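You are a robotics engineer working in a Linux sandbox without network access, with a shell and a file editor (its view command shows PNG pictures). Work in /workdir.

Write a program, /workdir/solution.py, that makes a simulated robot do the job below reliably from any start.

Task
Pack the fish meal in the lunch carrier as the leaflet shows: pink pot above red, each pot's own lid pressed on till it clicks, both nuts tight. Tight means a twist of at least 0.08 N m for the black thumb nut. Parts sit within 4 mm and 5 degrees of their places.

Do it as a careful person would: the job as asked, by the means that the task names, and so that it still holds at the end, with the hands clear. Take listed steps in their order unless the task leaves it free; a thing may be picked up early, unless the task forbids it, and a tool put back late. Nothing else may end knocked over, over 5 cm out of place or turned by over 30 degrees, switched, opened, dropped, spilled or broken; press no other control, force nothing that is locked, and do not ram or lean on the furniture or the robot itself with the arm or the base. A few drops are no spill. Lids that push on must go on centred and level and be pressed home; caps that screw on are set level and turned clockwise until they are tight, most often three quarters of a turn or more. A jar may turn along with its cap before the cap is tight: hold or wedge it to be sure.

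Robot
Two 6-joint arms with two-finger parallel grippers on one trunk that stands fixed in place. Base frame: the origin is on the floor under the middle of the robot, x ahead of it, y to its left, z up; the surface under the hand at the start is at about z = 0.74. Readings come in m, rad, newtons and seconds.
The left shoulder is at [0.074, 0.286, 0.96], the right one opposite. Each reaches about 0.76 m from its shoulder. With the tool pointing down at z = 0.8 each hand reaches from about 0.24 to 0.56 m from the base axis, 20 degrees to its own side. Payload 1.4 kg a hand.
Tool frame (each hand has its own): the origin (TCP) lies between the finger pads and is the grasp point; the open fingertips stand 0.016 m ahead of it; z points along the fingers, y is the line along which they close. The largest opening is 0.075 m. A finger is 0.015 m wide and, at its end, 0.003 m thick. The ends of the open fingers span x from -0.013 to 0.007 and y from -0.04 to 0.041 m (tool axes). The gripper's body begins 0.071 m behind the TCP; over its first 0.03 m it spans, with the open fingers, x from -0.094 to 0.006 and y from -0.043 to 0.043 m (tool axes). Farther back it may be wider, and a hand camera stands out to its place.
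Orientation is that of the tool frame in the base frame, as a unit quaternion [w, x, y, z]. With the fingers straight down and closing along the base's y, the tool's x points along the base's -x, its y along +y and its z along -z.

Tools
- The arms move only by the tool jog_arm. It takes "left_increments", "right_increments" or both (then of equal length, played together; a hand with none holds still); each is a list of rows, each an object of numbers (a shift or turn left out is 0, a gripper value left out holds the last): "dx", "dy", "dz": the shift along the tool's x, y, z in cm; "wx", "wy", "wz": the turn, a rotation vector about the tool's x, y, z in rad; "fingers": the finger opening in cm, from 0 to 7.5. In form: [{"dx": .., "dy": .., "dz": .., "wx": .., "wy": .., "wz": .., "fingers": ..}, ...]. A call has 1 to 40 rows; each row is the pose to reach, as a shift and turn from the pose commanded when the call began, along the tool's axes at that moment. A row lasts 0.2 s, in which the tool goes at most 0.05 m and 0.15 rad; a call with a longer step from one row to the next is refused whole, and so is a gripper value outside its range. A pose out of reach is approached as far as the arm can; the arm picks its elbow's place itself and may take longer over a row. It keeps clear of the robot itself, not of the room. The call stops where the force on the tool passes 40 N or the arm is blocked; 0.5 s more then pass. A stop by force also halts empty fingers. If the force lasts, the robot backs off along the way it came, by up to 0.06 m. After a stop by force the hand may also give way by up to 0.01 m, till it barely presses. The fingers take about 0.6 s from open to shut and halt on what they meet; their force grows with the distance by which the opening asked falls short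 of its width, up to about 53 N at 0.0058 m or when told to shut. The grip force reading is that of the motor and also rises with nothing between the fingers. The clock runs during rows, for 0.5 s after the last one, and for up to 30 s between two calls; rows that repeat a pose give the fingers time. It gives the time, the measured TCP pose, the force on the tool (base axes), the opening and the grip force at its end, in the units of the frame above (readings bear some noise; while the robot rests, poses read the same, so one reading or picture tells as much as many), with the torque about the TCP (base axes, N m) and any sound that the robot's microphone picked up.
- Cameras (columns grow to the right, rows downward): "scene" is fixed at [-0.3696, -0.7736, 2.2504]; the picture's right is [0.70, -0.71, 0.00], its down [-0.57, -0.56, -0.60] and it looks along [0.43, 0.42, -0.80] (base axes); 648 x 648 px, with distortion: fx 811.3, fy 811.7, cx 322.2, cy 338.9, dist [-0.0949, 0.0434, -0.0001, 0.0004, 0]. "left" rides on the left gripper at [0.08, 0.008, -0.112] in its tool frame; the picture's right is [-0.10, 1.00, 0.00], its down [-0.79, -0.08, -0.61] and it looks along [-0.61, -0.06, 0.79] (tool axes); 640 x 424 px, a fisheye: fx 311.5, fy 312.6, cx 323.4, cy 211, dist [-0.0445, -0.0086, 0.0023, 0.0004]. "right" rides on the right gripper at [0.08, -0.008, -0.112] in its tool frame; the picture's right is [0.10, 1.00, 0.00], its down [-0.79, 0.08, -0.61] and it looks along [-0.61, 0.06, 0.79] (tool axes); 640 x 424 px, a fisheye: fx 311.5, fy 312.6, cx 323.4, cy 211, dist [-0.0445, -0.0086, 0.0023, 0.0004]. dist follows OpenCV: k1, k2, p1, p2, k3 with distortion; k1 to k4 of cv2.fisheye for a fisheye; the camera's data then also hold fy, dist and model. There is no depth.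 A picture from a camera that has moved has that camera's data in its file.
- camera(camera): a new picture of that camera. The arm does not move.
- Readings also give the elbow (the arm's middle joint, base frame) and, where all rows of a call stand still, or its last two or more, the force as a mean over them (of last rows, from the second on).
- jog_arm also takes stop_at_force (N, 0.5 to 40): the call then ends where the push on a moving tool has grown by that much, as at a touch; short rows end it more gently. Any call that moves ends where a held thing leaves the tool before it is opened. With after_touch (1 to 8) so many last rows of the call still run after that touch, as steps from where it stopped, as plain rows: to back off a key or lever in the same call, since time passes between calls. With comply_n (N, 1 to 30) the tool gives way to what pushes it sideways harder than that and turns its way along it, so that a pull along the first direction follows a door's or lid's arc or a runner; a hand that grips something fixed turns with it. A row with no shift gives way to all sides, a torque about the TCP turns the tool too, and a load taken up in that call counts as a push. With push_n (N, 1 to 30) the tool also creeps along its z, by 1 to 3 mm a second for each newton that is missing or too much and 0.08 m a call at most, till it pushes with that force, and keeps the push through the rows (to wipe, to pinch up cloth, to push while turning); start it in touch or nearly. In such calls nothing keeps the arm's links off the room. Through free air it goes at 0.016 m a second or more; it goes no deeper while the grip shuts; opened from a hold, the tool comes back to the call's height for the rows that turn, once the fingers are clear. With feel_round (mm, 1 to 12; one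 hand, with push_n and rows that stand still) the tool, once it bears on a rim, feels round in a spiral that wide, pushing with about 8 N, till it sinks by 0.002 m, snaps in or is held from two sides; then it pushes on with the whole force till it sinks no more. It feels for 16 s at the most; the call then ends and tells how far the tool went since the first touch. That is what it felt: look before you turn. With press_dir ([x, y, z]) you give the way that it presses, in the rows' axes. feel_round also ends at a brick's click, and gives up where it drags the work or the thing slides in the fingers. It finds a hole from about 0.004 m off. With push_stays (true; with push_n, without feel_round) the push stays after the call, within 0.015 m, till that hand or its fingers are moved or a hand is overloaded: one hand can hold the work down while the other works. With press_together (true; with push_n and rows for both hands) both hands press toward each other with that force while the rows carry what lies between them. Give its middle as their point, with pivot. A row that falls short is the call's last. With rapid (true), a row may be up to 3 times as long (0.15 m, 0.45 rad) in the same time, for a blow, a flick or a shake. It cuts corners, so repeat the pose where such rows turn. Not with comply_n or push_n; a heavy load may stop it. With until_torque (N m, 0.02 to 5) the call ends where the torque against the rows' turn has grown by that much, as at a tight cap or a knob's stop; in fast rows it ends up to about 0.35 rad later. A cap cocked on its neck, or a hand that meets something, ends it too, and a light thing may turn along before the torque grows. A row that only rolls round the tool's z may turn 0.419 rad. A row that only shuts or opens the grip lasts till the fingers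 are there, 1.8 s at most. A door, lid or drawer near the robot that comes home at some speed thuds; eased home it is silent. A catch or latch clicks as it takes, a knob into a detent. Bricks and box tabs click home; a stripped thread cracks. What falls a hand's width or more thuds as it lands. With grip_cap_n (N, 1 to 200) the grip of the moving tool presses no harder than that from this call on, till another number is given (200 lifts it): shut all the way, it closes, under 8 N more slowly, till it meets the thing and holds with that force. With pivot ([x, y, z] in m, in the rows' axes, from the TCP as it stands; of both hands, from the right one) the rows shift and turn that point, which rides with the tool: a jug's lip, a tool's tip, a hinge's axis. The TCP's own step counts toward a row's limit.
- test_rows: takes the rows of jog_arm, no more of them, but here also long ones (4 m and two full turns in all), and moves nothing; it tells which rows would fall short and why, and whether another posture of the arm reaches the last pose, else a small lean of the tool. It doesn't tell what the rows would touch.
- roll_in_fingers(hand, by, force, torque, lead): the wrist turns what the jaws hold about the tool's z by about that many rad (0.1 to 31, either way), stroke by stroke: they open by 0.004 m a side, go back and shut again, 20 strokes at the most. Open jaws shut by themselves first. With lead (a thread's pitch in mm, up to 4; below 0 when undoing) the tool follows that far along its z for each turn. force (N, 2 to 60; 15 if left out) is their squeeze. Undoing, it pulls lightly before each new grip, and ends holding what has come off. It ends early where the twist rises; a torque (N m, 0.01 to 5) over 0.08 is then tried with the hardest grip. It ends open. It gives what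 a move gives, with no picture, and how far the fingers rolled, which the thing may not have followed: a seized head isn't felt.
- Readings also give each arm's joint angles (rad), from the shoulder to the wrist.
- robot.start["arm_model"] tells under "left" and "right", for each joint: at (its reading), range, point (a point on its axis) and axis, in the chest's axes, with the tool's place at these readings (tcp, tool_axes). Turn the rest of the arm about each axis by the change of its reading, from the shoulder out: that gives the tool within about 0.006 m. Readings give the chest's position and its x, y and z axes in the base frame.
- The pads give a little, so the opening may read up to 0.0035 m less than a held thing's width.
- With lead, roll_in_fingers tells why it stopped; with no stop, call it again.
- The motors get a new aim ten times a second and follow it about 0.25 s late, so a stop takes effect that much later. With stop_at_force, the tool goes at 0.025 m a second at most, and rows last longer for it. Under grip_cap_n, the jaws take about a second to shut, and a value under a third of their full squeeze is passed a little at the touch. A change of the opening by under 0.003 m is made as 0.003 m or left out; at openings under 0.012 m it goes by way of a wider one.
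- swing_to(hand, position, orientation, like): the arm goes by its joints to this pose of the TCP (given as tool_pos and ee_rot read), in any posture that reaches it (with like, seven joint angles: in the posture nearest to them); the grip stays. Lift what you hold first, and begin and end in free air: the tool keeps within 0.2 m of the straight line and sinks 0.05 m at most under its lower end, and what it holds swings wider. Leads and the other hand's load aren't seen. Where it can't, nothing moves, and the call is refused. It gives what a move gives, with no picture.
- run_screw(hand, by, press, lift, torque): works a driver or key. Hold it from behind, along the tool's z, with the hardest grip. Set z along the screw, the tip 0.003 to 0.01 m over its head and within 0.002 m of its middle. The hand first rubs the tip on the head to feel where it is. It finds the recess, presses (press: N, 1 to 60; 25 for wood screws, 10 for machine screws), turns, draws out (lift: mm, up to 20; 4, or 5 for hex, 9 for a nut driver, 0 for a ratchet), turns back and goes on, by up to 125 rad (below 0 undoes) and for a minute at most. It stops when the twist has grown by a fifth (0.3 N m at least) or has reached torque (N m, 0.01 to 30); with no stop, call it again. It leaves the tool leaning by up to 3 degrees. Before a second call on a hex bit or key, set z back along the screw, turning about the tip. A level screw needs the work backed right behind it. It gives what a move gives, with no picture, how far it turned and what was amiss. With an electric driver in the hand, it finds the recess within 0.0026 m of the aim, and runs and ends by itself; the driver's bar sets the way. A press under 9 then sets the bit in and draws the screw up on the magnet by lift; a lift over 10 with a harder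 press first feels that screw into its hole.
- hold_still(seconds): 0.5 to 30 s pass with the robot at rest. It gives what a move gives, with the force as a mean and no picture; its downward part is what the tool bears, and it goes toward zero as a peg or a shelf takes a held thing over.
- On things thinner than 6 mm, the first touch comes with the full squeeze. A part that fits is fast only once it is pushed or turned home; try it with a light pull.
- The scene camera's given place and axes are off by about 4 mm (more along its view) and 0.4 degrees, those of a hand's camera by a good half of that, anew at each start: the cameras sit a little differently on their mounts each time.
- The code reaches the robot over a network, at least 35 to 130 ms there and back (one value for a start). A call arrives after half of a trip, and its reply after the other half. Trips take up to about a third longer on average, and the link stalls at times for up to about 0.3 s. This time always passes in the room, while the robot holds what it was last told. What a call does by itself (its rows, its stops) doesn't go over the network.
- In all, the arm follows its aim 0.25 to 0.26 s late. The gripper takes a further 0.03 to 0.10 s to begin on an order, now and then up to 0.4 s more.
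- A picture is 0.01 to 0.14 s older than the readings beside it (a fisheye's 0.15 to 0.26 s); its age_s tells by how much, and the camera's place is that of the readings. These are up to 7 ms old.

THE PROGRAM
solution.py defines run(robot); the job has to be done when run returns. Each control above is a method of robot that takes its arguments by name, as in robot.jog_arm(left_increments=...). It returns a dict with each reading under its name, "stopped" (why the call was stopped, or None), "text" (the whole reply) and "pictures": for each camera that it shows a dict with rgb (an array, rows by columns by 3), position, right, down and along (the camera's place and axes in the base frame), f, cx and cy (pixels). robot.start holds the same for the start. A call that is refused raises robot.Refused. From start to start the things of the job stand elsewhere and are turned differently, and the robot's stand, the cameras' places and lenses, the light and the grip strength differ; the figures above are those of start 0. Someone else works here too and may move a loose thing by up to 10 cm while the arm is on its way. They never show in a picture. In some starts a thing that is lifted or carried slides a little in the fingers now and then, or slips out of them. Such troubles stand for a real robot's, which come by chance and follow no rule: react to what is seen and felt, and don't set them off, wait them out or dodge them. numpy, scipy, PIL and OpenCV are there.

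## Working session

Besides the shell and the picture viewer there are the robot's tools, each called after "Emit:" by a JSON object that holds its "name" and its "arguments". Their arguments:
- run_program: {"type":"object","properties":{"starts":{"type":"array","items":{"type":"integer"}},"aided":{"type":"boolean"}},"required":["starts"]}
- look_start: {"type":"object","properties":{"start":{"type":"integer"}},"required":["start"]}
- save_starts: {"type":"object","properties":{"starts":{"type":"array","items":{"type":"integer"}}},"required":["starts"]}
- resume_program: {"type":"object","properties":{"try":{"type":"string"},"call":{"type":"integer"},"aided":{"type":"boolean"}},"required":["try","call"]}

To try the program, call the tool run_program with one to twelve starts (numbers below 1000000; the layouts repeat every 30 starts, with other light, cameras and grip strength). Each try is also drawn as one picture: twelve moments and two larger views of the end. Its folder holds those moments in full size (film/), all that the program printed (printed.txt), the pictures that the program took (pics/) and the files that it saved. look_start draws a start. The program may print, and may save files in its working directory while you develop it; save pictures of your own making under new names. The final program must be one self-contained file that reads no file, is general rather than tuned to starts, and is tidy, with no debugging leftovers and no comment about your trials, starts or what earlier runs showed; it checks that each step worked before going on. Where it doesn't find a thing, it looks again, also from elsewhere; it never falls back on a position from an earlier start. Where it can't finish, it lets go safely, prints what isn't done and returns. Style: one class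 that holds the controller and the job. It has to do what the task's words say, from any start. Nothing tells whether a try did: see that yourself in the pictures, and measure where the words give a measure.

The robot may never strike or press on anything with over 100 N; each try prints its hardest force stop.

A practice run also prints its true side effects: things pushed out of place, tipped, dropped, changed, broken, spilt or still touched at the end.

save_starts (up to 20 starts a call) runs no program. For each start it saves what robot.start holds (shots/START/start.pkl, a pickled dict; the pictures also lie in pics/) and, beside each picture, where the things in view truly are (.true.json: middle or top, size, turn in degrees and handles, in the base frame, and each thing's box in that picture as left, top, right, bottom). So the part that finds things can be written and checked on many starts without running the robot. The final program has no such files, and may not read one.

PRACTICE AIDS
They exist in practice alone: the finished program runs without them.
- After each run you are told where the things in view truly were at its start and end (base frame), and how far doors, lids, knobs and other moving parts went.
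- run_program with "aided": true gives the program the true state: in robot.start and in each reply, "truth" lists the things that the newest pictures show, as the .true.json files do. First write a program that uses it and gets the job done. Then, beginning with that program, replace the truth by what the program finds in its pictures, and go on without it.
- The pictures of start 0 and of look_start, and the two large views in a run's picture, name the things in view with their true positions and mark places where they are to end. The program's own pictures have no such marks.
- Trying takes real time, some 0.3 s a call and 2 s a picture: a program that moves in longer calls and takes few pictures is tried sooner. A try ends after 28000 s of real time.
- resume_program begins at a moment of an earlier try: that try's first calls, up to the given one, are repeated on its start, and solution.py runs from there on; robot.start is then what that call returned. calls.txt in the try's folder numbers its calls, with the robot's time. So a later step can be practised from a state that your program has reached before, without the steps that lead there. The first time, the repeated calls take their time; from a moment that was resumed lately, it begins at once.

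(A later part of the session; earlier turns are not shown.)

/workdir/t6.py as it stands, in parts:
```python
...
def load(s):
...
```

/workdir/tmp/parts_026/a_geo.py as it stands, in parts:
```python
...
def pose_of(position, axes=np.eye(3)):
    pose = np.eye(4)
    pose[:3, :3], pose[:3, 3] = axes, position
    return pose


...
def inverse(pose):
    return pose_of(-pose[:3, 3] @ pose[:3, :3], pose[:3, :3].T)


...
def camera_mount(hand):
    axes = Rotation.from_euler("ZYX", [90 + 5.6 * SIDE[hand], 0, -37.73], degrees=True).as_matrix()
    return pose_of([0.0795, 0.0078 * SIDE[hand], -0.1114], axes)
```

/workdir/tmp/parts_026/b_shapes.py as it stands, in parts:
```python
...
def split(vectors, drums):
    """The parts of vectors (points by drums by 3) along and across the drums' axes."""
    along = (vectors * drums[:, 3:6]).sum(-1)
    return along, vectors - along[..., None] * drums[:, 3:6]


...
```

View /workdir/tmp/v.png

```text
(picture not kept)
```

```bash
cd /workdir; cat parts/c_vision.py; sed -n 150,267p parts/d_find.py
```

```text
# ---------------------------------------------------------------- pictures

def to_pixels(view, points):
    local = apply(inverse(view.pose), points)
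    radius = np.hypot(local[..., 0], local[..., 1]) + 1e-12
    angle = np.minimum(np.arctan2(radius, local[..., 2]), 1.5)
    bent = angle * np.polyval([*view.dist[::-1], 1], angle ** 2)
    return local[..., :2] * (bent / radius)[..., None] * view.focal + view.centre


def to_rays(view, pixels):
    """Unit rays in the camera's axes."""
    flat = (pixels - view.centre) / view.focal
    angle = bent = np.linalg.norm(flat, axis=-1) + 1e-12
    for _ in range(8):
        angle = bent / np.polyval([*view.dist[::-1], 1], angle ** 2)
    return np.c_[flat * (np.sin(angle) / bent)[:, None], np.cos(angle)]


def sample(image, pixels, method=cv2.INTER_LINEAR):
    return cv2.remap(image, pixels.astype(np.float32), None, method)


def edge_field(rgb):
    """Thin edges as vectors at twice their normal's angle, of length up to 1 whatever the contrast."""
    image = cv2.GaussianBlur(rgb.astype(np.float32), (0, 0), 0.8)
    dx, dy = cv2.Sobel(image, -1, 1, 0, scale=1 / 8), cv2.Sobel(image, -1, 0, 1, scale=1 / 8)
    field = np.dstack([(dx * dx - dy * dy).sum(2), (2 * dx * dy).sum(2)])
    slope = np.sqrt(np.linalg.norm(field, axis=2)) + 1e-3
    ridge = cv2.morphologyEx(slope, cv2.MORPH_TOPHAT, np.ones((5, 5))) ** 2
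    return field * (ridge / slope ** 2 / (cv2.dilate(ridge, np.ones((3, 3))) + 16))[..., None]


def free_mask(view, hands):
    """Marks the pixels that neither the lens's rim nor one of the hands (pose, opening) covers."""
    mask = np.zeros(view.rgb.shape[:2], np.uint8)
    cv2.circle(mask, tuple(int(c) for c in view.centre), int(1.02 * view.focal[0]), 1, -1)
    mask[:3], mask[:, :3], mask[:, -3:], mask[335:] = 0, 0, 0, 0
    for tool, opening in hands:
        fingers = [finger_corners(opening, side) for side in (1, -1)]
        lumps = [finger[i:i + 2].reshape(-1, 3) for finger in fingers for i in range(3)]
        if np.linalg.norm(apply(inverse(tool), view.pose[:3, 3])) > 0.17:
            lumps.append(np.array(list(product((-0.094, 0.1), (-0.045, 0.045), (-0.2, -0.09)))))
            lumps.append(np.array(list(product((-0.094, 0.006), (-0.045, 0.045), (-0.1, -0.055)))))
        for lump in lumps:
            if apply(inverse(view.pose) @ tool, lump)[:, 2].mean() > 0:
                hull = cv2.convexHull(to_pixels(view, apply(tool, lump)).astype(np.int32))
                cv2.fillConvexPoly(mask, hull, 0)
                cv2.polylines(mask, [hull], True, 0, 7)
    return mask


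def curves_of(thing, view, spacing=4.0):
    """Yields the points and tangents of each edge of a thing, some pixels apart."""
    eye = view.pose[:3, 3]
    step = spacing * np.linalg.norm(thing.pose[:3, 3] - eye) / view.focal[0]

    def line(start, end):
        count = int(np.linalg.norm(end - start) / step) + 1
        return start + np.outer((np.arange(count) + 0.5) / count, end - start), np.tile(end - start, (count, 1))

    for row in drums_of([thing]):
        base, axis, (length, radius, bore, drawn) = row[:3], row[3:6], row[6:]
        if not drawn:
            continue
        across = np.cross(axis, eye - base)
        distance = np.linalg.norm(across) + 1e-9
        across, toward = across / distance, np.cross(across, axis) / distance

        def ring(size, level):
            count = max(12, int(2 * np.pi * size / step))
            angles = np.arange(count)[:, None] * 2 * np.pi / count
            return (base + level * axis + size * (np.cos(angles) * toward + np.sin(angles) * across),
                    np.cos(angles) * across - np.sin(angles) * toward)

        if drawn == BEAD:
            points, tangents = ring((radius + bore) / 2, length / 2)
            normals = np.cross(tangents, eye - points)
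            normals *= 0.52 * length / np.linalg.norm(normals, axis=1)[:, None]
            yield from ((points + normals, tangents), (points - normals, tangents))
            continue
        levels = (length, 0) if length > MM else (length,)
        yield from (ring(size, level) for level in levels for size in (radius, bore) if size)
        if distance > 1.2 * radius and length > MM:
            near = base + radius ** 2 / distance * toward
            side = radius * np.sqrt(1 - (radius / distance) ** 2) * across
            flanks = line(near + side, near + side + length * axis), line(near - side + length * axis, near - side)
            yield tuple(np.concatenate(part) for part in zip(*flanks))
    for edge in thing.shape.edges:
        yield line(*apply(thing.pose, edge))


def outline(thing, view, drums):
    """The visible edge points of a thing: pixels, normals, and how the pixels follow a twist."""
    curves = list(curves_of(thing, view))
    points, tangents = (np.concatenate(part) for part in zip(*curves))
    curve = np.repeat(np.arange(len(curves)), [len(c[0]) for c in curves])
    pixels = to_pixels(view, points)
    seen = sample(view.mask, pixels[None], cv2.INTER_NEAREST)[0] > 0
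    seen[seen] = ~hidden(points[seen], view.pose[:3, 3], drums)
    if seen.sum() < 8:
        return None
    points, pixels = points[seen], pixels[seen]
    slope = (to_pixels(view, points[:, None] + 1e-5 * np.eye(3)) - pixels[:, None]).transpose(0, 2, 1) / 1e-5
    along = np.einsum("nij,nj->ni", slope, tangents[seen])
    normals = along[:, ::-1] * (1, -1) / (np.linalg.norm(along, axis=1)[:, None] + 1e-12)
    return SimpleNamespace(thing=thing, view=view, pixels=pixels, normals=normals, curve=curve[seen],
                           motion=np.concatenate([slope, np.cross(points[:, None], slope)], axis=2))


def edge_match(line, field, twists=np.zeros((1, 6))):
    """For each twist and each point of an outline, how well an edge of the picture lies on it."""
    moved = line.pixels + (twists @ line.motion.reshape(-1, 6).T).reshape(len(twists), -1, 2)
    x, y = line.normals.T
    found = sample(field, moved)
    return np.maximum(found[..., 0] * (x * x - y * y) + found[..., 1] * 2 * x * y, 0)


def edge_equations(line, reach):
    """Normal equations for the twist that lays an outline on the nearest edges within reach (pixels)."""
    steps = np.arange(-9, 10) * 0.5
    profile = line.pixels[:, None] + steps[:, None] * line.normals[:, None]
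    sideways = line.normals[:, None, ::-1] * (1, -1)
    colours = sum(sample(line.view.smooth, profile + k * sideways, cv2.INTER_CUBIC) for k in (-1, 0, 1)) / 3
    slope = np.linalg.norm(colours[:, 2:] - colours[:, :-2], axis=2)
    before, peak, after = slope[:, :-2], slope[:, 1:-1], slope[:, 2:]
    offsets = steps[2:-2] + 0.25 * (after - before) / np.maximum(2 * peak - before - after, 1e-6)
    merit = ((peak >= before) & (peak >= after)) * peak ** 2 / (peak ** 2 + 30) / (1 + (offsets / reach) ** 2) ** 2
    best = np.arange(len(merit)), merit.argmax(1)
    counts = np.bincount(line.curve)
    weight = merit[best] / 0.35 ** 2 / np.sqrt(1 + counts[line.curve] / 5)
    rows = np.c_[np.einsum("ni,nij->nj", line.normals, line.motion), np.eye(len(counts))[line.curve]]
    matrix = rows.T @ (rows * weight[:, None]) + np.diag([0] * 6 + [1 / 0.3 ** 2] * len(counts))
    vector = rows.T @ (weight * np.clip(offsets[best], -4, 4))
    # Each edge may look a little too wide or too narrow; these unknowns are eliminated.
    gain = matrix[:6, 6:] / np.diag(matrix)[6:]
    return matrix[:6, :6] - gain @ matrix[6:, :6], vector[:6] - gain @ vector[6:]


def new_fit(views, things, blocks, scenery=()):
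    """Unknown small motions of things and cameras, in blocks: (spreads, [(thing or view, its twists)])."""
    ends = np.cumsum([len(sigma) for sigma, _ in blocks])
    fit = SimpleNamespace(views=views, things=things, scenery=list(scenery), values=np.zeros(ends[-1]),
                          spread=np.concatenate([sigma for sigma, _ in blocks]),
                          parts=[slice(end - len(sigma), end) for end, (sigma, _) in zip(ends, blocks)],
                          basis={id(node): np.zeros((6, ends[-1])) for node in views + things})
    for part, (_, members) in zip(fit.parts, blocks):
        for node, twists in members:
            fit.basis[id(node)][:, part] = twists
    return fit


def relative(fit, a, b):
    return fit.basis[id(a)] - fit.basis[id(b)]


def outlines(fit, views, part=slice(None)):
    drums = drums_of(fit.things + fit.scenery)
    lines = (outline(t, v, drums) for t in fit.things for v in views if relative(fit, t, v)[:, part].any())
    return [line for line in lines if line]


def advance(fit, step):
    fit.values += step
    for node in fit.views + fit.things:
        node.pose = screw(fit.basis[id(node)] @ step) @ node.pose


def search(fit, index, views, gain=0.0):
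    """Tries many values for one block, ever closer round those that suit these views best, and takes the best
    if it betters the match by some share. Most trials keep a few of the edges where they lie, so that they
    follow narrow valleys of the match."""
    part, random = fit.parts[index], np.random.default_rng(0)
    lines, sigma = outlines(fit, views, part), fit.spread[part]
    bases = [relative(fit, line.thing, line.view)[:, part] * sigma for line in lines]
    holds = [np.zeros((len(sigma), len(sigma)))]
    for line, basis in zip(lines, bases):
        rows = np.einsum("ni,nij->nj", line.normals, line.motion) @ basis
        holds += [rows[line.curve == c].T @ rows[line.curve == c] / 5 for c in np.unique(line.curve)]
    elite, holds = np.zeros((1, len(sigma))), np.array(holds)

    def noise(scale):
        kept = random.integers(len(holds), size=random.integers(4))
        stiffness = np.eye(len(sigma)) / scale ** 2 + holds[kept].sum(0)
        return random.normal(size=(25, len(sigma))) @ np.linalg.inv(np.linalg.cholesky(stiffness))

    def scores(trials, blur):
        total = -0.35 * ((trials + fit.values[part] / sigma) ** 2).sum(1)
        for line, basis in zip(lines, bases):
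            weight = (1 + blur) / np.sqrt(1 + np.bincount(line.curve)[line.curve] / 20)
            total += edge_match(line, line.view.edges[blur], trials @ basis.T) @ weight
        return total

    for count, scale, blur in ((60, 1, 1), (40, 1, 1), (30, 0.4, 1), (30, 0.4, 0), (20, 0.1, 0)):
        steps = np.concatenate([noise(scale) for _ in range(count)])
        trials = np.r_[elite, elite[random.integers(len(elite), size=len(steps))] + steps]
        elite = trials[np.argsort(-scores(trials, blur))[:20]]
    before, after = scores(np.array([0 * sigma, elite[0]]), 0)
    if after > before + gain * abs(before):
        step = np.zeros(len(fit.spread))
        step[part] = elite[0] * sigma
        advance(fit, step)


def polish(fit, reach, extra=()):
    """One Gauss-Newton step; extra holds further equations (node, node, matrix, vector)."""
    matrix, vector = np.diag(fit.spread ** -2), -fit.values / fit.spread ** 2
    terms = [(line.thing, line.view, *edge_equations(line, reach)) for line in outlines(fit, fit.views)]
    for a, b, local_matrix, local_vector in terms + list(extra):
        basis = relative(fit, a, b)
        matrix += basis.T @ local_matrix @ basis
        vector += basis.T @ local_vector
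    advance(fit, np.linalg.solve(matrix, vector))


# The support that a thing needs to count as found, and as still being where it is expected.
SEEN, FAINT = 0.24, 0.16


def support(group, views, things):
    """The share of some things' outlines that the views bear out."""
    drums = drums_of(things)
    lines = [line for line in (outline(thing, view, drums) for thing in group for view in views) if line]
    return sum(edge_match(line, line.view.edges[0]).sum() for line in lines) / (
        sum(len(line.pixels) for line in lines) + 10)


def spread(across, height, tilt, yaw):
    """The spread of a pose, from mm and degrees."""
    return np.array([across * MM, across * MM, height * MM, tilt * DEG, tilt * DEG, yaw * DEG])


def block(sigma, *nodes):
    """Unknowns that move some things or a view as one body."""
    centre = nodes[0].pose[:3, 3] + (nodes[0].shape.height / 2 * UP if hasattr(nodes[0], "shape") else 0)
    return sigma, [(node, about(centre)) for node in nodes]


def new_view(picture, pose, hands):
    view = SimpleNamespace(rgb=picture["rgb"], pose=pose, focal=np.array([picture["f"], picture["fy"]]),
                           centre=np.array([picture["cx"], picture["cy"]]), dist=np.array(picture["dist"][:4]))
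    field = edge_field(view.rgb)
    view.edges = field, cv2.GaussianBlur(field, (0, 0), 1.5)
    view.smooth = cv2.GaussianBlur(view.rgb.astype(np.float32), (0, 0), 0.5)
    view.mask = free_mask(view, hands)
    return view

        found, around = [], known + chosen
        for kind in sorted(set(kinds) & {kind for kind, _ in wanted}):
            poses = candidates(kind, views, box, TABLE if kind == "frame" else TRAY)
            things = [new_thing(kind, pose) for pose in poses]
            things = [t for t in things if all(room_between(t, other) > -0.012 for other in around)]
            for thing in things[:4 + 2 * sum(k == kind for k, _ in wanted)]:
                near = nearest_views(views, thing.pose, 5)
                refine([thing], near, around, spread(2, 2.5, 0.3, 1.5))
                if kind in ("frame", "rice tier", "cup tier"):
                    turn_to_fit(thing, near)
                    refine([thing], near, around, spread(1, 1, 0.3, 1.5))
                colour = colour_of(thing, near, around)
                if kind in ("pot", "lid", "nut"):
                    thing = new_thing(kind, thing.pose, colour)
                elif "tier" in kind:
                    thing = new_thing("rice tier" if colour in FISH else "cup tier", thing.pose)
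                found.append((support([thing], near, around + [thing]), thing))
        for score, thing in sorted(found, key=lambda entry: -entry[0]):
            clear = all(room_between(thing, other) > -0.005 for other in known + chosen)
            if score > SEEN and clear and (thing.kind, thing.colour) in wanted:
                wanted.remove((thing.kind, thing.colour))
                chosen.append(thing)
    return chosen


def find_trays(views):
    """The corners of the two trays: rectangles that are greener just inside than just outside."""
    box = (0.1, 0.86, -0.66, 0.66)
    colours = np.log(seen_from_above(views, box, TRAY + 0.005)[1] + np.float32(8))
    green = colours[..., 1] - colours[..., 0]
    green = np.clip(green - np.median(green), 0, 0.3)
    x, y = np.meshgrid(*[np.arange(-140, 141) * CELL] * 2)
    best, yaws, trays = np.zeros_like(green), np.zeros_like(green), []
    for yaw in np.arange(-15, 16) * DEG:
        outside = np.maximum(np.abs(x * np.cos(yaw) + y * np.sin(yaw)) - TRAY_SIZE[0] / 2,
                             np.abs(y * np.cos(yaw) - x * np.sin(yaw)) - TRAY_SIZE[1] / 2)
        template = np.float32(-np.sign(outside) * (np.abs(outside) < 0.01))
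        votes = cv2.filter2D(green, -1, template, borderType=cv2.BORDER_CONSTANT)
        yaws[votes > best], best = yaw, np.maximum(best, votes)
    for _ in range(2):
        row, column = np.unravel_index(best.argmax(), best.shape)
        middle = box[0] + column * CELL, box[2] + row * CELL
        trays.append(cv2.boxPoints((middle, TRAY_SIZE, yaws[row, column] / DEG)))
        best[max(row - 230, 0):row + 230] = 0
    return trays


def depth_in(trays, pose):
    """How far inside a tray's edge a place is; below 0 beside the trays."""
    return max((cv2.pointPolygonTest(tray, tuple(pose[:2, 3]), True) for tray in trays), default=-1.0)


def rims_of(trays):
    """The trays' rims as lying cylinders."""
    rows = [np.empty((0, 10))]
    for tray in trays:
        corners = tray + 0.025 * (tray.mean(0) - tray)
        for start, run in zip(corners, np.roll(corners, -1, 0) - corners):
            length = np.linalg.norm(run)
            rows.append([[*start, TRAY + 0.003, *run / length, 0, length, 0.004, 0, False]])
    return np.concatenate(rows)


def camera_pose(arm, q):
    return placed(arm, q) @ screw(arm.fix[9:]) @ arm.mount


def calibrate(arms, views, things, pairs, tolerances):
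    """Settles each arm's errors (joint angles, foot, camera mount) so that all its views agree."""
    blocks = []
    for arm in arms:
        members = []
        for view in views:
            if view.arm is arm:
                tool, twists = forward(arm.hand, view.q + arm.fix[:6])
                mount = about(tool[:3, 3]) @ np.kron(np.eye(2), tool[:3, :3])
                members.append((view, np.c_[twists, np.eye(6)[:, :3], mount]))
        blocks.append((np.r_[JOINT_ERROR, 0.01, 0.01, 0.005, spread(0.5, 0.5, 0.25, 0.25)], members))
    blocks += [(JOINT_PLAY, [(view, forward(view.arm.hand, view.q)[1])]) for view in views]
    blocks += [block(spread(5, 1.5, 0.3, 3), thing) for thing in things]
    fit = new_fit(views, things, blocks)
    known = np.concatenate([arm.fix for arm in arms] + [view.play for view in views])
    fit.values[:len(known)] = known
    for tolerance in tolerances:
        polish(fit, 1.5, [epipolar_equations(*pair, tolerance) for pair in pairs])
        for arm, part in zip(arms, fit.parts):
            arm.fix = fit.values[part].copy()
        for view, part in zip(views, fit.parts[len(arms):]):
            view.play = fit.values[part].copy()
            view.pose = camera_pose(view.arm, view.q + view.play)


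def locate(views, group, target, held, tool, scenery):
    """Settles a group of things and a held one in the first view's frame; a second view sees them from aside."""
    own, aside = views[:1], views[1:]
    blocks = [block(spread(0.6, 0.6, 0.3, 0.5) if t.seat else spread(2.5, 1.5, 2 if t.shape.round else 0.5, 2), t)
              for t in group]
    whole, stages = len(blocks), []
    if group:
        blocks.append(block(spread(3, 2, 0.4, 2 if group[0].seat else 0.5), *group))
        stages.append((whole, aside or own))
    if aside:
        blocks.append(block(spread(3, 2.5, 0.6, 0.6), *group, *aside))
        stages.append((whole + 1, own))
    if held:
        slip = (2.5, 0.7, 2.5, 0.7, 2.5, 0.7) if held.shape.round else (3, 1, 3, 2.5, 2, 3)
        stages.append((len(blocks), own))
        blocks.append((np.multiply(slip, np.repeat([MM, DEG], 3)),
                       [(held, about(apply(tool, PAD)) @ np.kron(np.eye(2), tool[:3, :3]))]))
    if aside:
        stages += [(index, views) for index, _ in stages]
    if target and not target.seat:
        stages.append((group.index(target), views))
    fit = new_fit(views, group + [held] * bool(held), blocks, scenery)
    for index, judges in stages:
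        search(fit, index, judges, 0.2 if held and index == len(blocks) - 1 else 0)
    for reach in (1.5, 1.0, 0.7, 0.7):
        polish(fit, reach)
```

```bash
cd /workdir
cat > t64.py <<'E'
"""for each planned part of unlogged runs: the hand's pitch at the pick and the number of looks until the next plan"""
import sys,glob,json
from rp import *
for run in sorted(sum([glob.glob(f'runs/{r}_start*') for r in sys.argv[1:]],[])):
    F=sorted(glob.glob(f'{run}/pics/*.png'),key=lambda f:int(f.split('/')[-1].split('_')[0]))[3:]
    P=[]
    for f in F:
        d=json.load(open(f[:-3]+'json')); hand=f.split('_')[-1][:-4]
        P.append((hand,pose_of(d['position'],np.array([d['right'],d['down'],d['along']]).T)@inverse(camera_mount(hand))))
    n=0; marks=[]
    for l in [l.split() for l in open(f'{run}/calls.txt')]:
        if l[-1]=='camera': n+=1
        if l[-1]=='test_rows' and n not in marks: marks.append(n)
    marks.append(n); out=[]
    for a,b in zip(marks,marks[1:]):
        if b-a<6: continue
        h,T=P[a+2]
        pitch=np.degrees(np.arcsin(T[2,0]*-1))
        # looks with the same pitch & over the carrier
        k=0
        for hh,U in P[a+4:b]:
            if hh==h:
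                if abs(np.degrees(np.arcsin(-U[2,0]))-pitch)>9 or U[2,3]>.999: break
                k+=1
        out.append('%s%+d:%d'%(h[0],round(pitch),(b-a-4)//2))
    print(run[5:],' '.join(out))
E
python3 t64.py 023 024 025 026
```

```text
023_start14 r+25:1 l+23:8 l+23:7 r+31:6 r+7:6 r+5:2 r+14:9 r+25:7 l+22:7 r+31:7 r+7:6 r+9:7 r+19:8 l+15:7 r-7:6 r+31:24 r+19:23
023_start15 r+29:1 l+23:9 l+23:8 r+54:6 r-2:6 r+13:8 r+23:7 l+22:6 r+37:6 r+7:6 r+11:8 r+31:8 l+14:6 r-2:9 r+8:1 r+19:21 r+19:24
023_start16 l+26:1 l+22:9 l+22:9 r+32:7 r+2:9 r+8:7 r+29:7 l+22:9 r+32:6 r+8:6 r+13:9 r+20:7 l+15:6 r-7:43 r-7:38 r-14:44 r+6:9 r-17:1 r+34:24 r+20:20 r-1:3 r+26:16 r+37:36
023_start17 r+27:1 l+23:6 l+21:9 r+33:6 r+22:1 r+3:6 r+9:7 r+29:7 l+20:6 r+33:6 r+21:1 r+9:6 r+7:9 r+27:7 l+12:7 r-7:6 r+22:21 r+33:126
023_start18 r+22:1 l+23:9 l+21:8 r+30:7 r+5:8 r+6:2 r+7:7 r+27:7 l+22:6 r+30:6 r+18:1 r+6:6 r+15:7 r+24:7 l+14:6 r-6:9 r-6:1 r+30:21 r+24:24
023_start19 l+28:1 l+24:6 l+24:9 r+7:2 r+36:6 r+23:1 r+0:8 r+12:7 r+29:7 l+24:9 r+35:9 r+12:6 r+12:8 r+29:8 l+16:6 r-2:9 r+23:21 r+24:23
023_start31 l+29:1 l+21:7 l+21:7 r+35:6 r+23:1 r-1:6 r+11:7 r+28:7 l+23:8 r+5:2 r+34:6 r+3:6 r+10:7 r+29:7 l+17:6 r-4:9 r+11:21 r+22:18
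023_start35 l+29:1 l+23:9 l+22:9 r+35:6 r+5:6 r+10:7 r+27:7 l+24:7 r+34:7 r+4:6 r+17:7 r+29:10 l+17:7 r-2:6 r-15:1 r-15:1 r+17:17 r+16:23
023_start62 r+26:1 l+21:6 l+21:6 r+23:1 r+22:1 r+51:14 r-2:6 r+10:7 r+6:2 r+22:8 l+21:8 r+34:7 r+1:6 r+11:9 r+22:13 l+13:6 r-4:9 r+16:39 r+32:26
023_start69 r+24:1 l+19:6 l+19:9 r+32:9 r+2:7 r+14:7 r+21:9 l+18:9 r+32:7 r+8:6 r+15:7 r+26:7 l+12:7 r-4:9 r-10:1 r+26:22 r+38:19
024_start30 l+25:1 l+20:7 l+19:6 r+34:6 r+4:6 r+10:8 r+28:7 l+20:6 r+34:6 r+4:6 r+10:7 r+28:8 l+13:6 r-3:9 r+16:21 r+23:21
024_start33 r+40:1 l+25:9 l+25:9 r+35:4 r+34:4 r+35:6 r-4:4 r+23:1 r-2:6 r+11:8 r+28:7 l+26:6 r+35:6 r+22:1 r+5:6 r+10:7 r+28:9 l+19:6 r-4:9 r+16:19 r+17:22
024_start34 r+26:1 l+24:9 l+24:9 r+31:8 r+20:1 r+2:6 r+8:7 r+21:9 l+24:6 r+32:8 r+26:1 r+3:6 r+7:9 r+26:8 l+17:6 r-7:6 r+13:25 r+20:23
024_start36 r+24:1 l+23:7 l+23:6 r+32:6 r+37:1 r+1:6 r+8:15 r+25:7 l+23:6 r+38:6 r+8:6 r+15:7 r+19:24 l+16:6 r-5:25 r+25:17 r+20:22
024_start37 r+26:1 l+24:9 l+24:6 r+50:6 r+21:1 r+2:7 r+9:7 r+21:7 l+25:6 r+33:6 r+8:7 r+8:10 r+21:7 l+18:6 r-5:9 r+28:25 r+21:41 r+26:21
024_start38 r+25:1 l+24:6 l+24:9 r+32:6 r+20:1 r+2:6 r+8:7 r-1:3 r+26:10 l+24:7 r+32:6 r+26:1 r+8:6 r+8:7 r+26:15 l+17:6 r-6:6 r+21:17 r+21:22
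024_start41 r+21:1 l+21:9 l+21:9 r+34:6 r-2:6 r+4:7 r+22:7 l+21:7 r+28:6 r+4:6 r+7:8 r+16:7 l+15:8 r+3:2 r-7:9 r+17:20 r+16:21
024_start43 r+26:1 l+21:9 l+21:6 l+21:8 r+34:6 r-1:6 r+10:7 r+32:7 l+20:6 r+34:6 r+5:8 r+29:1 r+10:8 r+22:9 l+14:6 r-2:6 r+8:1 r+15:45 r+22:35
024_start46 l+26:1 l+22:6 l+22:7 r+32:6 r+2:9 r+13:7 r+28:10 l+22:7 r+32:9 r+8:6 r+7:9 r+20:9 l+15:6 r-7:6 r+23:20 r+22:22
024_start47 r+27:1 l+21:9 l+21:9 r+33:6 r+22:1 r+3:6 r+9:8 r+28:7 l+20:9 r+2:2 r+33:7 r+21:1 r+9:6 r+7:7 r+27:10 l+12:7 r-7:9 r+21:17 r+33:22
025_start32 r+26:1 l+21:7 l+21:9 r+23:1 r+22:1 r+51:9 r-3:7 r+9:9 r+19:15 l+20:9 r+6:2 r+34:6 r+1:7 r+11:8 r+28:8 l+12:9 r-4:3 r-3:6 r+16:19 r+32:17
025_start39 r+25:1 l+19:9 l+19:8 r+32:6 r+2:6 r+8:8 r+27:8 l+19:8 r+32:6 r+8:7 r+21:1 r+8:8 r+20:7 l+12:7 r-4:16 r-10:1 r+32:9 r+26:24 r+32:25
025_start40 l+27:1 l+22:6 l+22:6 r+31:7 r+19:1 r+1:9 r-2:3 r+7:8 r+19:7 l+23:7 r+31:6 r+7:6 r+7:7 r+25:18 l+17:6 r-5:6 r+19:17 r+25:19
025_start42 l+30:1 l+22:7 l+22:7 r+35:9 r-1:6 r+11:10 r+28:10 l+25:6 r+35:6 r+5:6 r+11:10 r+29:10 l+16:7 r-3:6 r-13:1 r-13:18 r+17:24
025_start44 r+25:1 l+23:8 l+23:6 r+31:6 r+7:6 r+7:7 r+31:8 l+22:6 r+31:6 r+7:6 r+15:7 r+19:9 l+15:6 r-7:7 r+25:24 r+19:21
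025_start45 r+29:1 l+23:9 l+22:4 l+23:9 r+5:2
025_start48 r+23:1 l+22:9 l+21:6 r+30:6 r+6:6 r+6:9 r+27:7 l+22:9 r+30:15 r+18:1 r+6:7 r+16:7 r+18:3 r+18:7 l+14:6 r-6:9 r-6:1 r+30:21 r+31:23
025_start49 l+27:1 l+24:7 l+24:9 r+36:8 r+24:1 r+0:8 r+12:8 r+27:7 l+6:2 l+23:6 r+36:7 r+11:7 r+12:8 r+24:9 l+16:6 r-2:9 r+23:18 r+18:20
025_start61 l+29:1 l+21:9 l+21:6 r+35:6 r+23:1 r-2:7 r+11:8 r+22:7 l+23:7 r+35:8 r+3:6 r+10:8 r+29:8 l+17:8 r-4:9 r+11:1 r+23:22 r+17:20
025_start65 l+29:1 l+23:9 l+22:9 r+34:7 r+4:6 r+16:9 r+27:8 l+4:2 l+24:9 r+34:6 r+4:7 r+11:7 r+28:7 l+17:6 r-13:9 r-13:1 r-15:1 r+16:18 r+17:37
026_start20 r+23:1 l+23:9 l+23:7 r+30:6 r+0:6 r+12:7 r+25:9 l+24:6 r+30:7 r+6:6 r+13:7 r+24:7 l+17:6 r-17:8 r+21:21 r+19:24
026_start21 l+24:1 l+19:6 l+19:7 r+36:6 r+0:7 r+16:8 r+26:7 l+19:6 r+34:6 r+3:6 r+12:7 r+24:12 l+13:6 r-2:6 r-8:19 r+22:15
026_start22 r+28:1 l+23:8 l+24:9 r+2:3 r+35:6 r-1:7 r+11:7 r+28:9 l+22:9 r+35:7 r+5:8 r+11:7 r+29:7 l+15:6 r-4:7 r-13:1 r+27:19 r+17:35 r+17:19
026_start23 r+28:1 l+22:9 l+22:6 r+37:6 r+0:6 r+13:8 r+22:7 l+22:8 r+37:6 r+6:6 r+13:7 r+31:8 l+15:7 r-2:7 r-11:17 r+19:19 r+43:21
026_start24 l+29:1 l+25:9 l+25:6 r+34:7 r-3:8 r+10:7 r+28:7 l+25:9 r+34:6 r+22:1 r+4:6 r+9:9 r+28:7 l+18:6 r-5:28 r+22:21 r+46:24
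026_start25 r+26:1 l+23:9 l+22:7 r+33:7 r+3:6 r+9:8 r+27:7 l+24:6 r+33:7 r+3:6 r+15:7 r+27:7 l+16:6 r-5:9 r-9:1 r+15:18 r+21:23
026_start26 r+24:1 l+22:6 l+22:7 r+32:7 r+7:6 r+1:7 r+24:7 l+23:9 r+31:6 r+7:7 r+6:8 r+19:8 l+17:6 r-8:9 r-3:9 r+18:18 r+25:31
026_start27 r+26:1 l+22:9 l+22:6 r+32:6 r+20:1 r+2:9 r+8:8 r+21:7 l+23:6 r+32:7 r+20:1 r+2:6 r+8:8 r+26:7 l+15:9 r-3:17 r+20:20 r+34:18
026_start28 r+31:1 l+22:7 l+21:6 r+39:6 r+1:8 r+15:10 r+23:7 l+23:9 r+39:6 r+9:6 r+13:10 r+26:7 l+16:6 r-3:9 r+19:18 r+20:20
026_start29 r+25:1 l+21:7 l+22:6 r+33:8 r+8:7 r+9:7 r+25:7 l+20:9 r+33:6 r+8:7 r+10:8 r+26:7 l+13:6 r-3:9 r+2:1 r+29:22 r+26:39
```

```bash
cd /workdir; for d in runs/02[3-6]_start*; do n=$(grep -c -i "again\|Stopped\|While" $d/printed.txt); [ $n -gt 0 ] && { echo "== $d"; grep -i "again\|Stopped\|While\|Not done" $d/printed.txt | cut -c1-110 | uniq -c | head -12; }; done
```

```text
== runs/023_start14
      1 [402 437s] Trying again: the red lid is not where it was
      1 [1682 2077s] Trying again: stopped in row 2 (left hand): the held thing left the tool; the commanded pose is n
== runs/023_start15
      1 [288 322s] Trying again: a pose is out of reach
== runs/023_start16
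      1 [1330 1286s] Trying again: the handle does not go in
      1 [1627 1531s] Trying again: the handle does not go in
      1 [1941 1783s] Trying again: the handle does not go in
      1 [2553 2537s] Trying again: the black nut is not where it was
      1 [2601 2627s] Trying again: the black nut is not where it was
      1 [2692 2731s] Trying again: the black nut is not where it was
      1 [3004 3045s] Trying again: the fingers missed the nut
== runs/023_start17
      1 [1864 2218s] Trying again: the nut does not get tight
      1 [2247 2849s] Trying again: the nut does not get tight
      1 [2612 3448s] Trying again: stopped in row 6 (left hand): the held thing left the tool; the commanded pose is n
      1 [2782 3726s] Trying again: stopped in row 6 (left hand): the held thing left the tool; the commanded pose is n
      1 [3144 4327s] Trying again: the nut does not get tight
      1 [3260 4514s] Trying again: stopped in row 6 (left hand): the held thing left the tool; the commanded pose is n
      1 [3565 5080s] Trying again: the nut does not get tight
== runs/023_start18
      1 [426 445s] Trying again: the red lid is not where it was
== runs/023_start19
      1 [269 301s] Trying again: the yellow pot is not where it was
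== runs/023_start31
      1 [650 662s] Trying again: the green pot is not where it was
== runs/023_start62
      1 [611 646s] Trying again: the yellow lid is not where it was
== runs/023_start69
      1 [1464 1606s] Trying again: stopped in row 3 (left hand): the held thing left the tool; the commanded pose is n
== runs/024_start33
      1 [307 324s] Trying again: stopped in row 9 (right hand): the held thing left the tool; the commanded pose is no
      1 [346 384s] Trying again: stopped in row 11 (right hand): the held thing left the tool; the commanded pose is n
      1 [457 505s] Trying again: stopped in row 10 (right hand): the held thing left the tool; the commanded pose is n
== runs/024_start37
      1 [284 305s] Trying again: the fingers don't get down round the yellow pot
      1 [1767 1764s] Trying again: the black nut does not go in
== runs/024_start38
      1 [495 507s] Trying again: the yellow lid is not where it was
== runs/024_start41
      1 [1038 1053s] Trying again: the handle is not where it was
== runs/024_start43
      1 [276 318s] Trying again: the cup tier does not sit in its place
== runs/024_start47
      1 [725 696s] Trying again: the green pot is not where it was
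== runs/025_start32
      1 Trying again: the fingers don't get down round the yellow pot
      1 Trying again: the green pot is not where it was
      1 Trying again: stopped in row 4 (right hand): the held thing left the tool; the commanded pose is now the measu
== runs/025_start39
      1 Trying again: the black nut does not sit in its place
== runs/025_start40
      1 Trying again: the red lid is not where it was
== runs/025_start45
      1 Trying again: stopped in row 4 (left hand): the held thing left the tool; the commanded pose is now the measur
      1 Trying again: the yellow pot is not where it was
      3 Trying again: no grip reaches the yellow pot
      3 While freeing the right hand: a pose on the way is out of reach
      1 Stopped: the right hand can't be freed
      1 Not done: cup tier, cover, handle, red pot, yellow pot, green pot, pink pot, red lid, yellow lid, green lid, p
== runs/025_start48
      1 Trying again: a pose is out of reach
== runs/025_start49
      1 Trying again: the cup tier is not where it was
== runs/025_start65
      1 Trying again: the cup tier is not where it was
== runs/026_start22
      1 Trying again: the yellow pot is not where it was
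      1 Trying again: the black nut does not go in
== runs/026_start23
      1 Trying again: the black nut is not where it was
      7 Trying again: the fingers missed the nut
      1 Stopped: a step keeps going wrong
      1 Not done: black nut
== runs/026_start26
      1 Trying again: the handle does not sit in its place
```

```bash
cd /workdir; cat devrun.py; cat tmp/stub.py; cat rp.py; cat lv.sh; cat t58.py
```

```text
"""dev wrapper: logs, checkpoints, resume"""
import sys,os,time,pickle,shutil,resource,traceback
import packer as P
from packer import *
cv2.setNumThreads(1)
np.set_printoptions(precision=1,suppress=True,linewidth=200)
KIND={'carrier frame':'frame','rice tier':'rice tier','cup tier':'cup tier','round carrier cover':'cover','carrier handle':'handle','black thumb nut':'black nut'}
class Halt(Exception): pass
class Dev(LunchPacker):
    SKIP=('fails','robot','troubles','f','log','shots','replay','stop_at','t0')
    def __init__(s,robot,stop_at=None,resume=None):
        super().__init__(robot); shutil.copy(P.__file__,'packer_used.py')
        s.f=open('live.txt','w'); s.log=open('log.pkl','wb'); s.n=0; s.t=0; s.npic=0; s.results=[]; s.replay=0; s.stop_at=stop_at; s.t0=time.time(); s.truth={}; s.shots=[]; s.last={}
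        P.print=s.say
        if resume:
            s.__dict__.update(resume); s.replay=len(s.results); s.npic=0; s.undone=[f"{c} {k}" if c else k for k,c in PARTS]; s.note(robot.start)
            for t in s.things: t.shape=SHAPES[t.kind]
        s.k=0
    def say(s,*a):
        m=f'[{s.n} {s.t:.0f}s] '+' '.join(map(str,a)); s.f.write(m+'\n'); s.f.flush()
        if not m.split('] ',1)[1].startswith((' ','STEP')): print(m)
        if 'Trying again' in m:
            s.fails+=1
            if s.fails>=s.maxfails: raise Halt
    fails=0; maxfails=7
    def state(s): return pickle.dumps({k:v for k,v in s.__dict__.items() if k not in s.SKIP})
    def rec(s,kind,**k): pickle.dump(dict(kind=kind,n=s.n,t=s.t,**k),s.log); s.log.flush()
    def call(s,control,**k):
        if os.path.exists('/workdir/tmp/stop') or os.path.exists('stop'): raise Halt
        try: r=super().call(control,**k)
        except s.robot.Refused as e:
            s.say('REFUSED',control,e); raise
        s.n+=1; s.t=r.get('t',s.t)
        if 'left_tool_pos' in r: s.last={a:b for a,b in r.items() if a not in('pictures','truth','text')}
        extra=[l for l in r['text'].split('\n') if l and not l.startswith(('t:','left_','right_','chest','left joints','right joints','taken'))]
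        if control=='camera': s.truth=r.get('truth',[]); s.npic+=1; extra=[]
        if (r.get('stopped') or extra) and not(control=='test_rows' and 'every row is' in r['text']): s.say(' *',control,r.get('stopped'),str(extra)[:260])
        s.rec('call',control=control,args={a:(b if not a.endswith('increments') else (len(b),b[-1])) for a,b in k.items()},reply=s.last,extra=extra,
              arms={h:(a.q,a.sent,a.aim,a.trim,a.load[0],a.width) for h,a in s.arms.items()})
        return r
    def shoot(s,arm):
        r=super().shoot(arm); s.shots.append((arm.hand,s.npic,{k:v for k,v in r[0].items() if k!='rgb'},r[1],r[2],s.truth)); s.rec('shot',shot=s.shots[-1]); return r
    def true(s,thing,T):
        c=[t for t in T if KIND.get(t['name'],t['name']).replace('dip ','') in(thing.name,thing.kind)]
        return min(c,key=lambda t:np.linalg.norm(np.array(t['centre'])-thing.pose[:3,3])) if c else None
    def look(s,arm,target=None):
        st=s.state(); s.shots=[]; t0=time.time(); ti=target and s.things.index(target)
        if target and target.seat: s.restack()
        b=target and target.pose.copy(); g=arm.held and arm.grasp.copy()
        r=super().look(arm,target); m=f'  look {arm.hand[0]} #{s.shots[0][1]} {target.name if target else "-"} sup {r:.2f}'
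        if target: m+=f' moved {(target.pose-b)[:3,3]*1e3} {wrap(yaw_of(target.pose)-yaw_of(b))/DEG:.1f} z {target.pose[2,3]*1e3:.1f} tilt {tilt_of(target.pose)/DEG:.1f}'
        if arm.held:
            m+=f' | held {support([arm.held],s.lastviews,s.things):.2f} {(arm.grasp-g)[:3,3]*1e3} {rotvec(arm.grasp@inverse(g))/DEG} tilt {tilt_of(arm.held.pose)/DEG:.1f}'
            if s.seat: m+=f' miss {(arm.held.pose-seat_pose(s.seat))[:3,3]*1e3} side {side_miss(arm.held,s.seat)*1e3:.1f}'
        T=[t for sh in s.shots for t in sh[5]]
        if T and target:
            a=s.true(target,T); h=arm.held and s.true(arm.held,T); mid=lambda t:apply(t.pose,[0,0,t.shape.height/2])
            if a: m+=f' || T {(mid(target)-a["centre"])*1e3} tilt {a["tilt"]}'
            if a and h: m+=f' rel {(mid(arm.held)-h["centre"]-mid(target)+a["centre"])*1e3} htilt {h["tilt"]}'
        s.say(m,f'({time.time()-t0:.0f}s)'); s.rec('look',state=st,hand=arm.hand,target=ti,shots=s.shots,after=s.state(),support=r); s.lastviews=None; return r
    seat=None; lastviews=None; SKIP=SKIP+('lastviews',)
    def view(s,arm,shot=None):
        v=super().view(arm,shot)
        if shot is None: s.lastviews=(s.lastviews or [])+[v]
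        return v
    def insert(s,arm,seat):
        s.seat=seat
        try: super().insert(arm,seat)
        finally: s.seat=None
    def plan(s,arm,thing,seats,obs):
        p=super().plan(arm,thing,seats,obs); hd=lambda T:np.arctan2(-T[0,1],T[1,1])/DEG
        s.say(' plan',thing.name,arm.hand,np.round(thing.pose[:2,3]*1e3),'' if seats[0].base else 'FETCH',p and 'cost %.1f pitch %.0f hd %.0f -> %.0f'%(p.cost,np.arcsin(p.pose[2,0])/-DEG,hd(p.pose),hd(p.end))); return p
    def home_in(s,arm,pose,*a):
        n=s.n; r=super().home_in(arm,pose,*a); s.say(f'  home {s.n-n} calls {(s.tool(arm)-pose)[:3,3]*1e3} {rotvec(s.tool(arm)@inverse(pose))/DEG} trim {arm.trim*1e3}'); return r
    def steer(s,arm,goal,step):
        n=s.n; r=super().steer(arm,goal,step); s.say(f'  steer {s.n-n} calls {r} {(s.tool(arm)-goal)[:3,3]*1e3} {rotvec(s.tool(arm)@inverse(goal))/DEG} F {np.array(s.last[arm.hand+"_ft_force"])}'); return r
    def set_fingers(s,arm,o,squeeze=200):
        super().set_fingers(arm,o,squeeze)
        if o==0: s.say(f'  grip {arm.width*1e3:.1f} force {s.last[arm.hand+"_grasp_force"]}')
    def persist(s,step,*a):
        s.k+=1
        if s.k<=s.replay: return s.results[s.k-1]
        name=step.__name__+' '+' '.join(str(getattr(x,'name',x)) for x in a[:2] if x)
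        s.say(f'STEP {s.k} {name} real {time.time()-s.t0:.0f}'); s.rec('step',k=s.k,state=s.state(),name=name)
        if s.stop_at and s.k>=s.stop_at: raise Halt
        r=super().persist(step,*a); s.results.append(r)
        if s.k==1: s.say(' fix',{h:np.r_[x.fix[:6]/DEG,x.fix[6:9]*1e3] for h,x in s.arms.items()},'things',len(s.things))
        return r
def auto(robot,runs):
    for run in runs:
        last=None
        for r in records(run):
            if r['kind']=='call': last=r
            if r['kind']=='step' and last and abs(last['t']-robot.start['t'])<.3 and np.linalg.norm(np.subtract(last['reply']['right_tool_pos']+last['reply']['left_tool_pos'],list(robot.start['right_tool_pos'])+list(robot.start['left_tool_pos'])))<.002:
                print('resume',run,r['k'],r['name']); return pickle.loads(r['state'])
    raise SystemExit('no checkpoint at t=%s'%robot.start['t'])
def steps(run): print(run,[(r['k'],r['n'],round(r['t']),r['name']) for r in records(run) if r['kind']=='step'])
def main(robot,cls=Dev,**k):
    d=cls(robot,**k)
    try: d.work()
    except Halt: d.say('HALT')
    except Exception: d.say('CRASH',traceback.format_exc())
    d.rec('step',k=99,state=d.state(),name='end')
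    d.say(f'real {time.time()-d.t0:.0f} cpu {time.process_time():.0f} mem {resource.getrusage(0).ru_maxrss//1024}')
def records(run):
    f=open(f'/workdir/runs/{run}/log.pkl','rb')
    while True:
        try: yield pickle.load(f)
        except Exception: return
def checkpoint(run,k):
    r=[r for r in records(run) if r['kind']=='step' and r['k']==k][0]; return pickle.loads(r['state'])
import sys; sys.path.insert(0,'/workdir')
import devrun
def run(robot): devrun.main(robot)
"""offline replay of logged looks"""
import glob,devrun
from dv import *
from devrun import records
import functools
@functools.lru_cache(8)
def looks(run): return {r['shots'][0][1]:r for r in records(run) if r['kind']=='look'}
@functools.lru_cache(8)
def files(run): return [f for f in sorted(glob.glob(f'runs/{run}/pics/*.png'),key=lambda f:int(f.split('/')[-1].split('_')[0])) ][-sum(r['kind']=='call' and r['control']=='camera' for r in records(run)):]
class Off(LunchPacker):
    def __init__(s,run,k,after=False):
        s.r=r=looks(run)[k]; s.__dict__.update(pickle.loads(r['after' if after else 'state'])); s.run=run; s.views=[]
        for t in s.things: t.shape=SHAPES[t.kind]
        s.arm=s.arms[r['hand']]; s.target=None if r['target'] is None else s.things[r['target']]; s.T=[t for sh in r['shots'] for t in sh[5]]
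    def shoot(s,arm):
        h,n,pic,q,hands,T=[x for x in s.r['shots'] if x[0]==arm.hand][0]
        return {**pic,'rgb':cv2.imread(files(s.run)[n-1])[...,::-1].copy()},q,hands
    def view(s,arm,shot=None):
        v=super().view(arm,shot); s.views.append(v); return v
    def go(s): s.sup=s.look(s.arm,s.target); return s
def crop(v,things,centre,half,s=3,raw=False):
    u=to_pixels(v,np.array(centre)[None])[0]; h=half*v.focal[0]/np.linalg.norm(centre-v.pose[:3,3]); s=s or 330/h
    im=overlay(v,things,None if not raw else [],s) if not raw else cv2.resize((255*(v.rgb[...,::-1]/255)**.8).astype(np.uint8),None,fx=s,fy=s,interpolation=cv2.INTER_CUBIC)
    return cv2.getRectSubPix(im,(int(2*h*s),int(2*h*s)),(float(int(u[0]*s)),float(int(u[1]*s))))
def row(ims):
    H=max(i.shape[0] for i in ims); return np.concatenate([np.pad(i,((0,H-i.shape[0]),(0,2),(0,0))) for i in ims],1)
def col(ims):
    W=max(i.shape[1] for i in ims); return np.concatenate([np.pad(i,((0,2),(0,W-i.shape[1]),(0,0))) for i in ims],0)
def show(*ims): cv2.imwrite('tmp/v.png',col(ims))
def plane(v,pose,z,xr,yr,s=5000,grid=.01,gam=.8,thing=None):
    X,Y=np.meshgrid(np.arange(*xr,1/s),np.arange(*yr,1/s)); uv=to_pixels(v,apply(pose,np.dstack([X,Y,0*X+z])))
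    im=sample(v.rgb[...,::-1].copy(),uv,cv2.INTER_CUBIC); im=(255*(im/255)**gam).astype(np.uint8)
    for x in np.arange(np.ceil(xr[0]/grid),xr[1]/grid)*grid:
        u=int(round((x-xr[0])*s)); im[::8,u:u+1]=(0,255,255); cv2.putText(im,'%d'%round(x*1e3),(u+1,im.shape[0]-3),0,0.35,(0,255,255))
    for y in np.arange(np.ceil(yr[0]/grid),yr[1]/grid)*grid:
        u=int(round((y-yr[0])*s)); im[u:u+1,::8]=(0,255,255); cv2.putText(im,'%d'%round(y*1e3),(1,u-2),0,0.35,(0,255,255))
    return im
# lv.sh run from to : compact live log
awk -v a=$2 -v b=$3 '{n=substr($1,2)+0} n>=a&&n<=b' runs/$1/live.txt | sed -E 's/ \([0-9]+s\)$//; s/ trim .*//; s/ [0-9]+s\]/]/; s/ +/ /g; s/\[ /[/g' | grep -E "${4:-.}"
import sys,re
from dv import *
from devrun import records
run,a,b,pat=sys.argv[1],int(sys.argv[2]),int(sys.argv[3]),sys.argv[4]
last={}
for r in records(run):
    if r['kind']=='shot' and a<=r['n']<=b:
        for t in r['shot'][5]:
            if re.search(pat,t['name']):
                k=(t['name'],tuple(np.round(t['centre'],2)),t['tilt'])
                if k not in last: last[k]=1; print(r['n'],'#',r['shot'][1],{x:y for x,y in t.items() if x not in('box',)})
```

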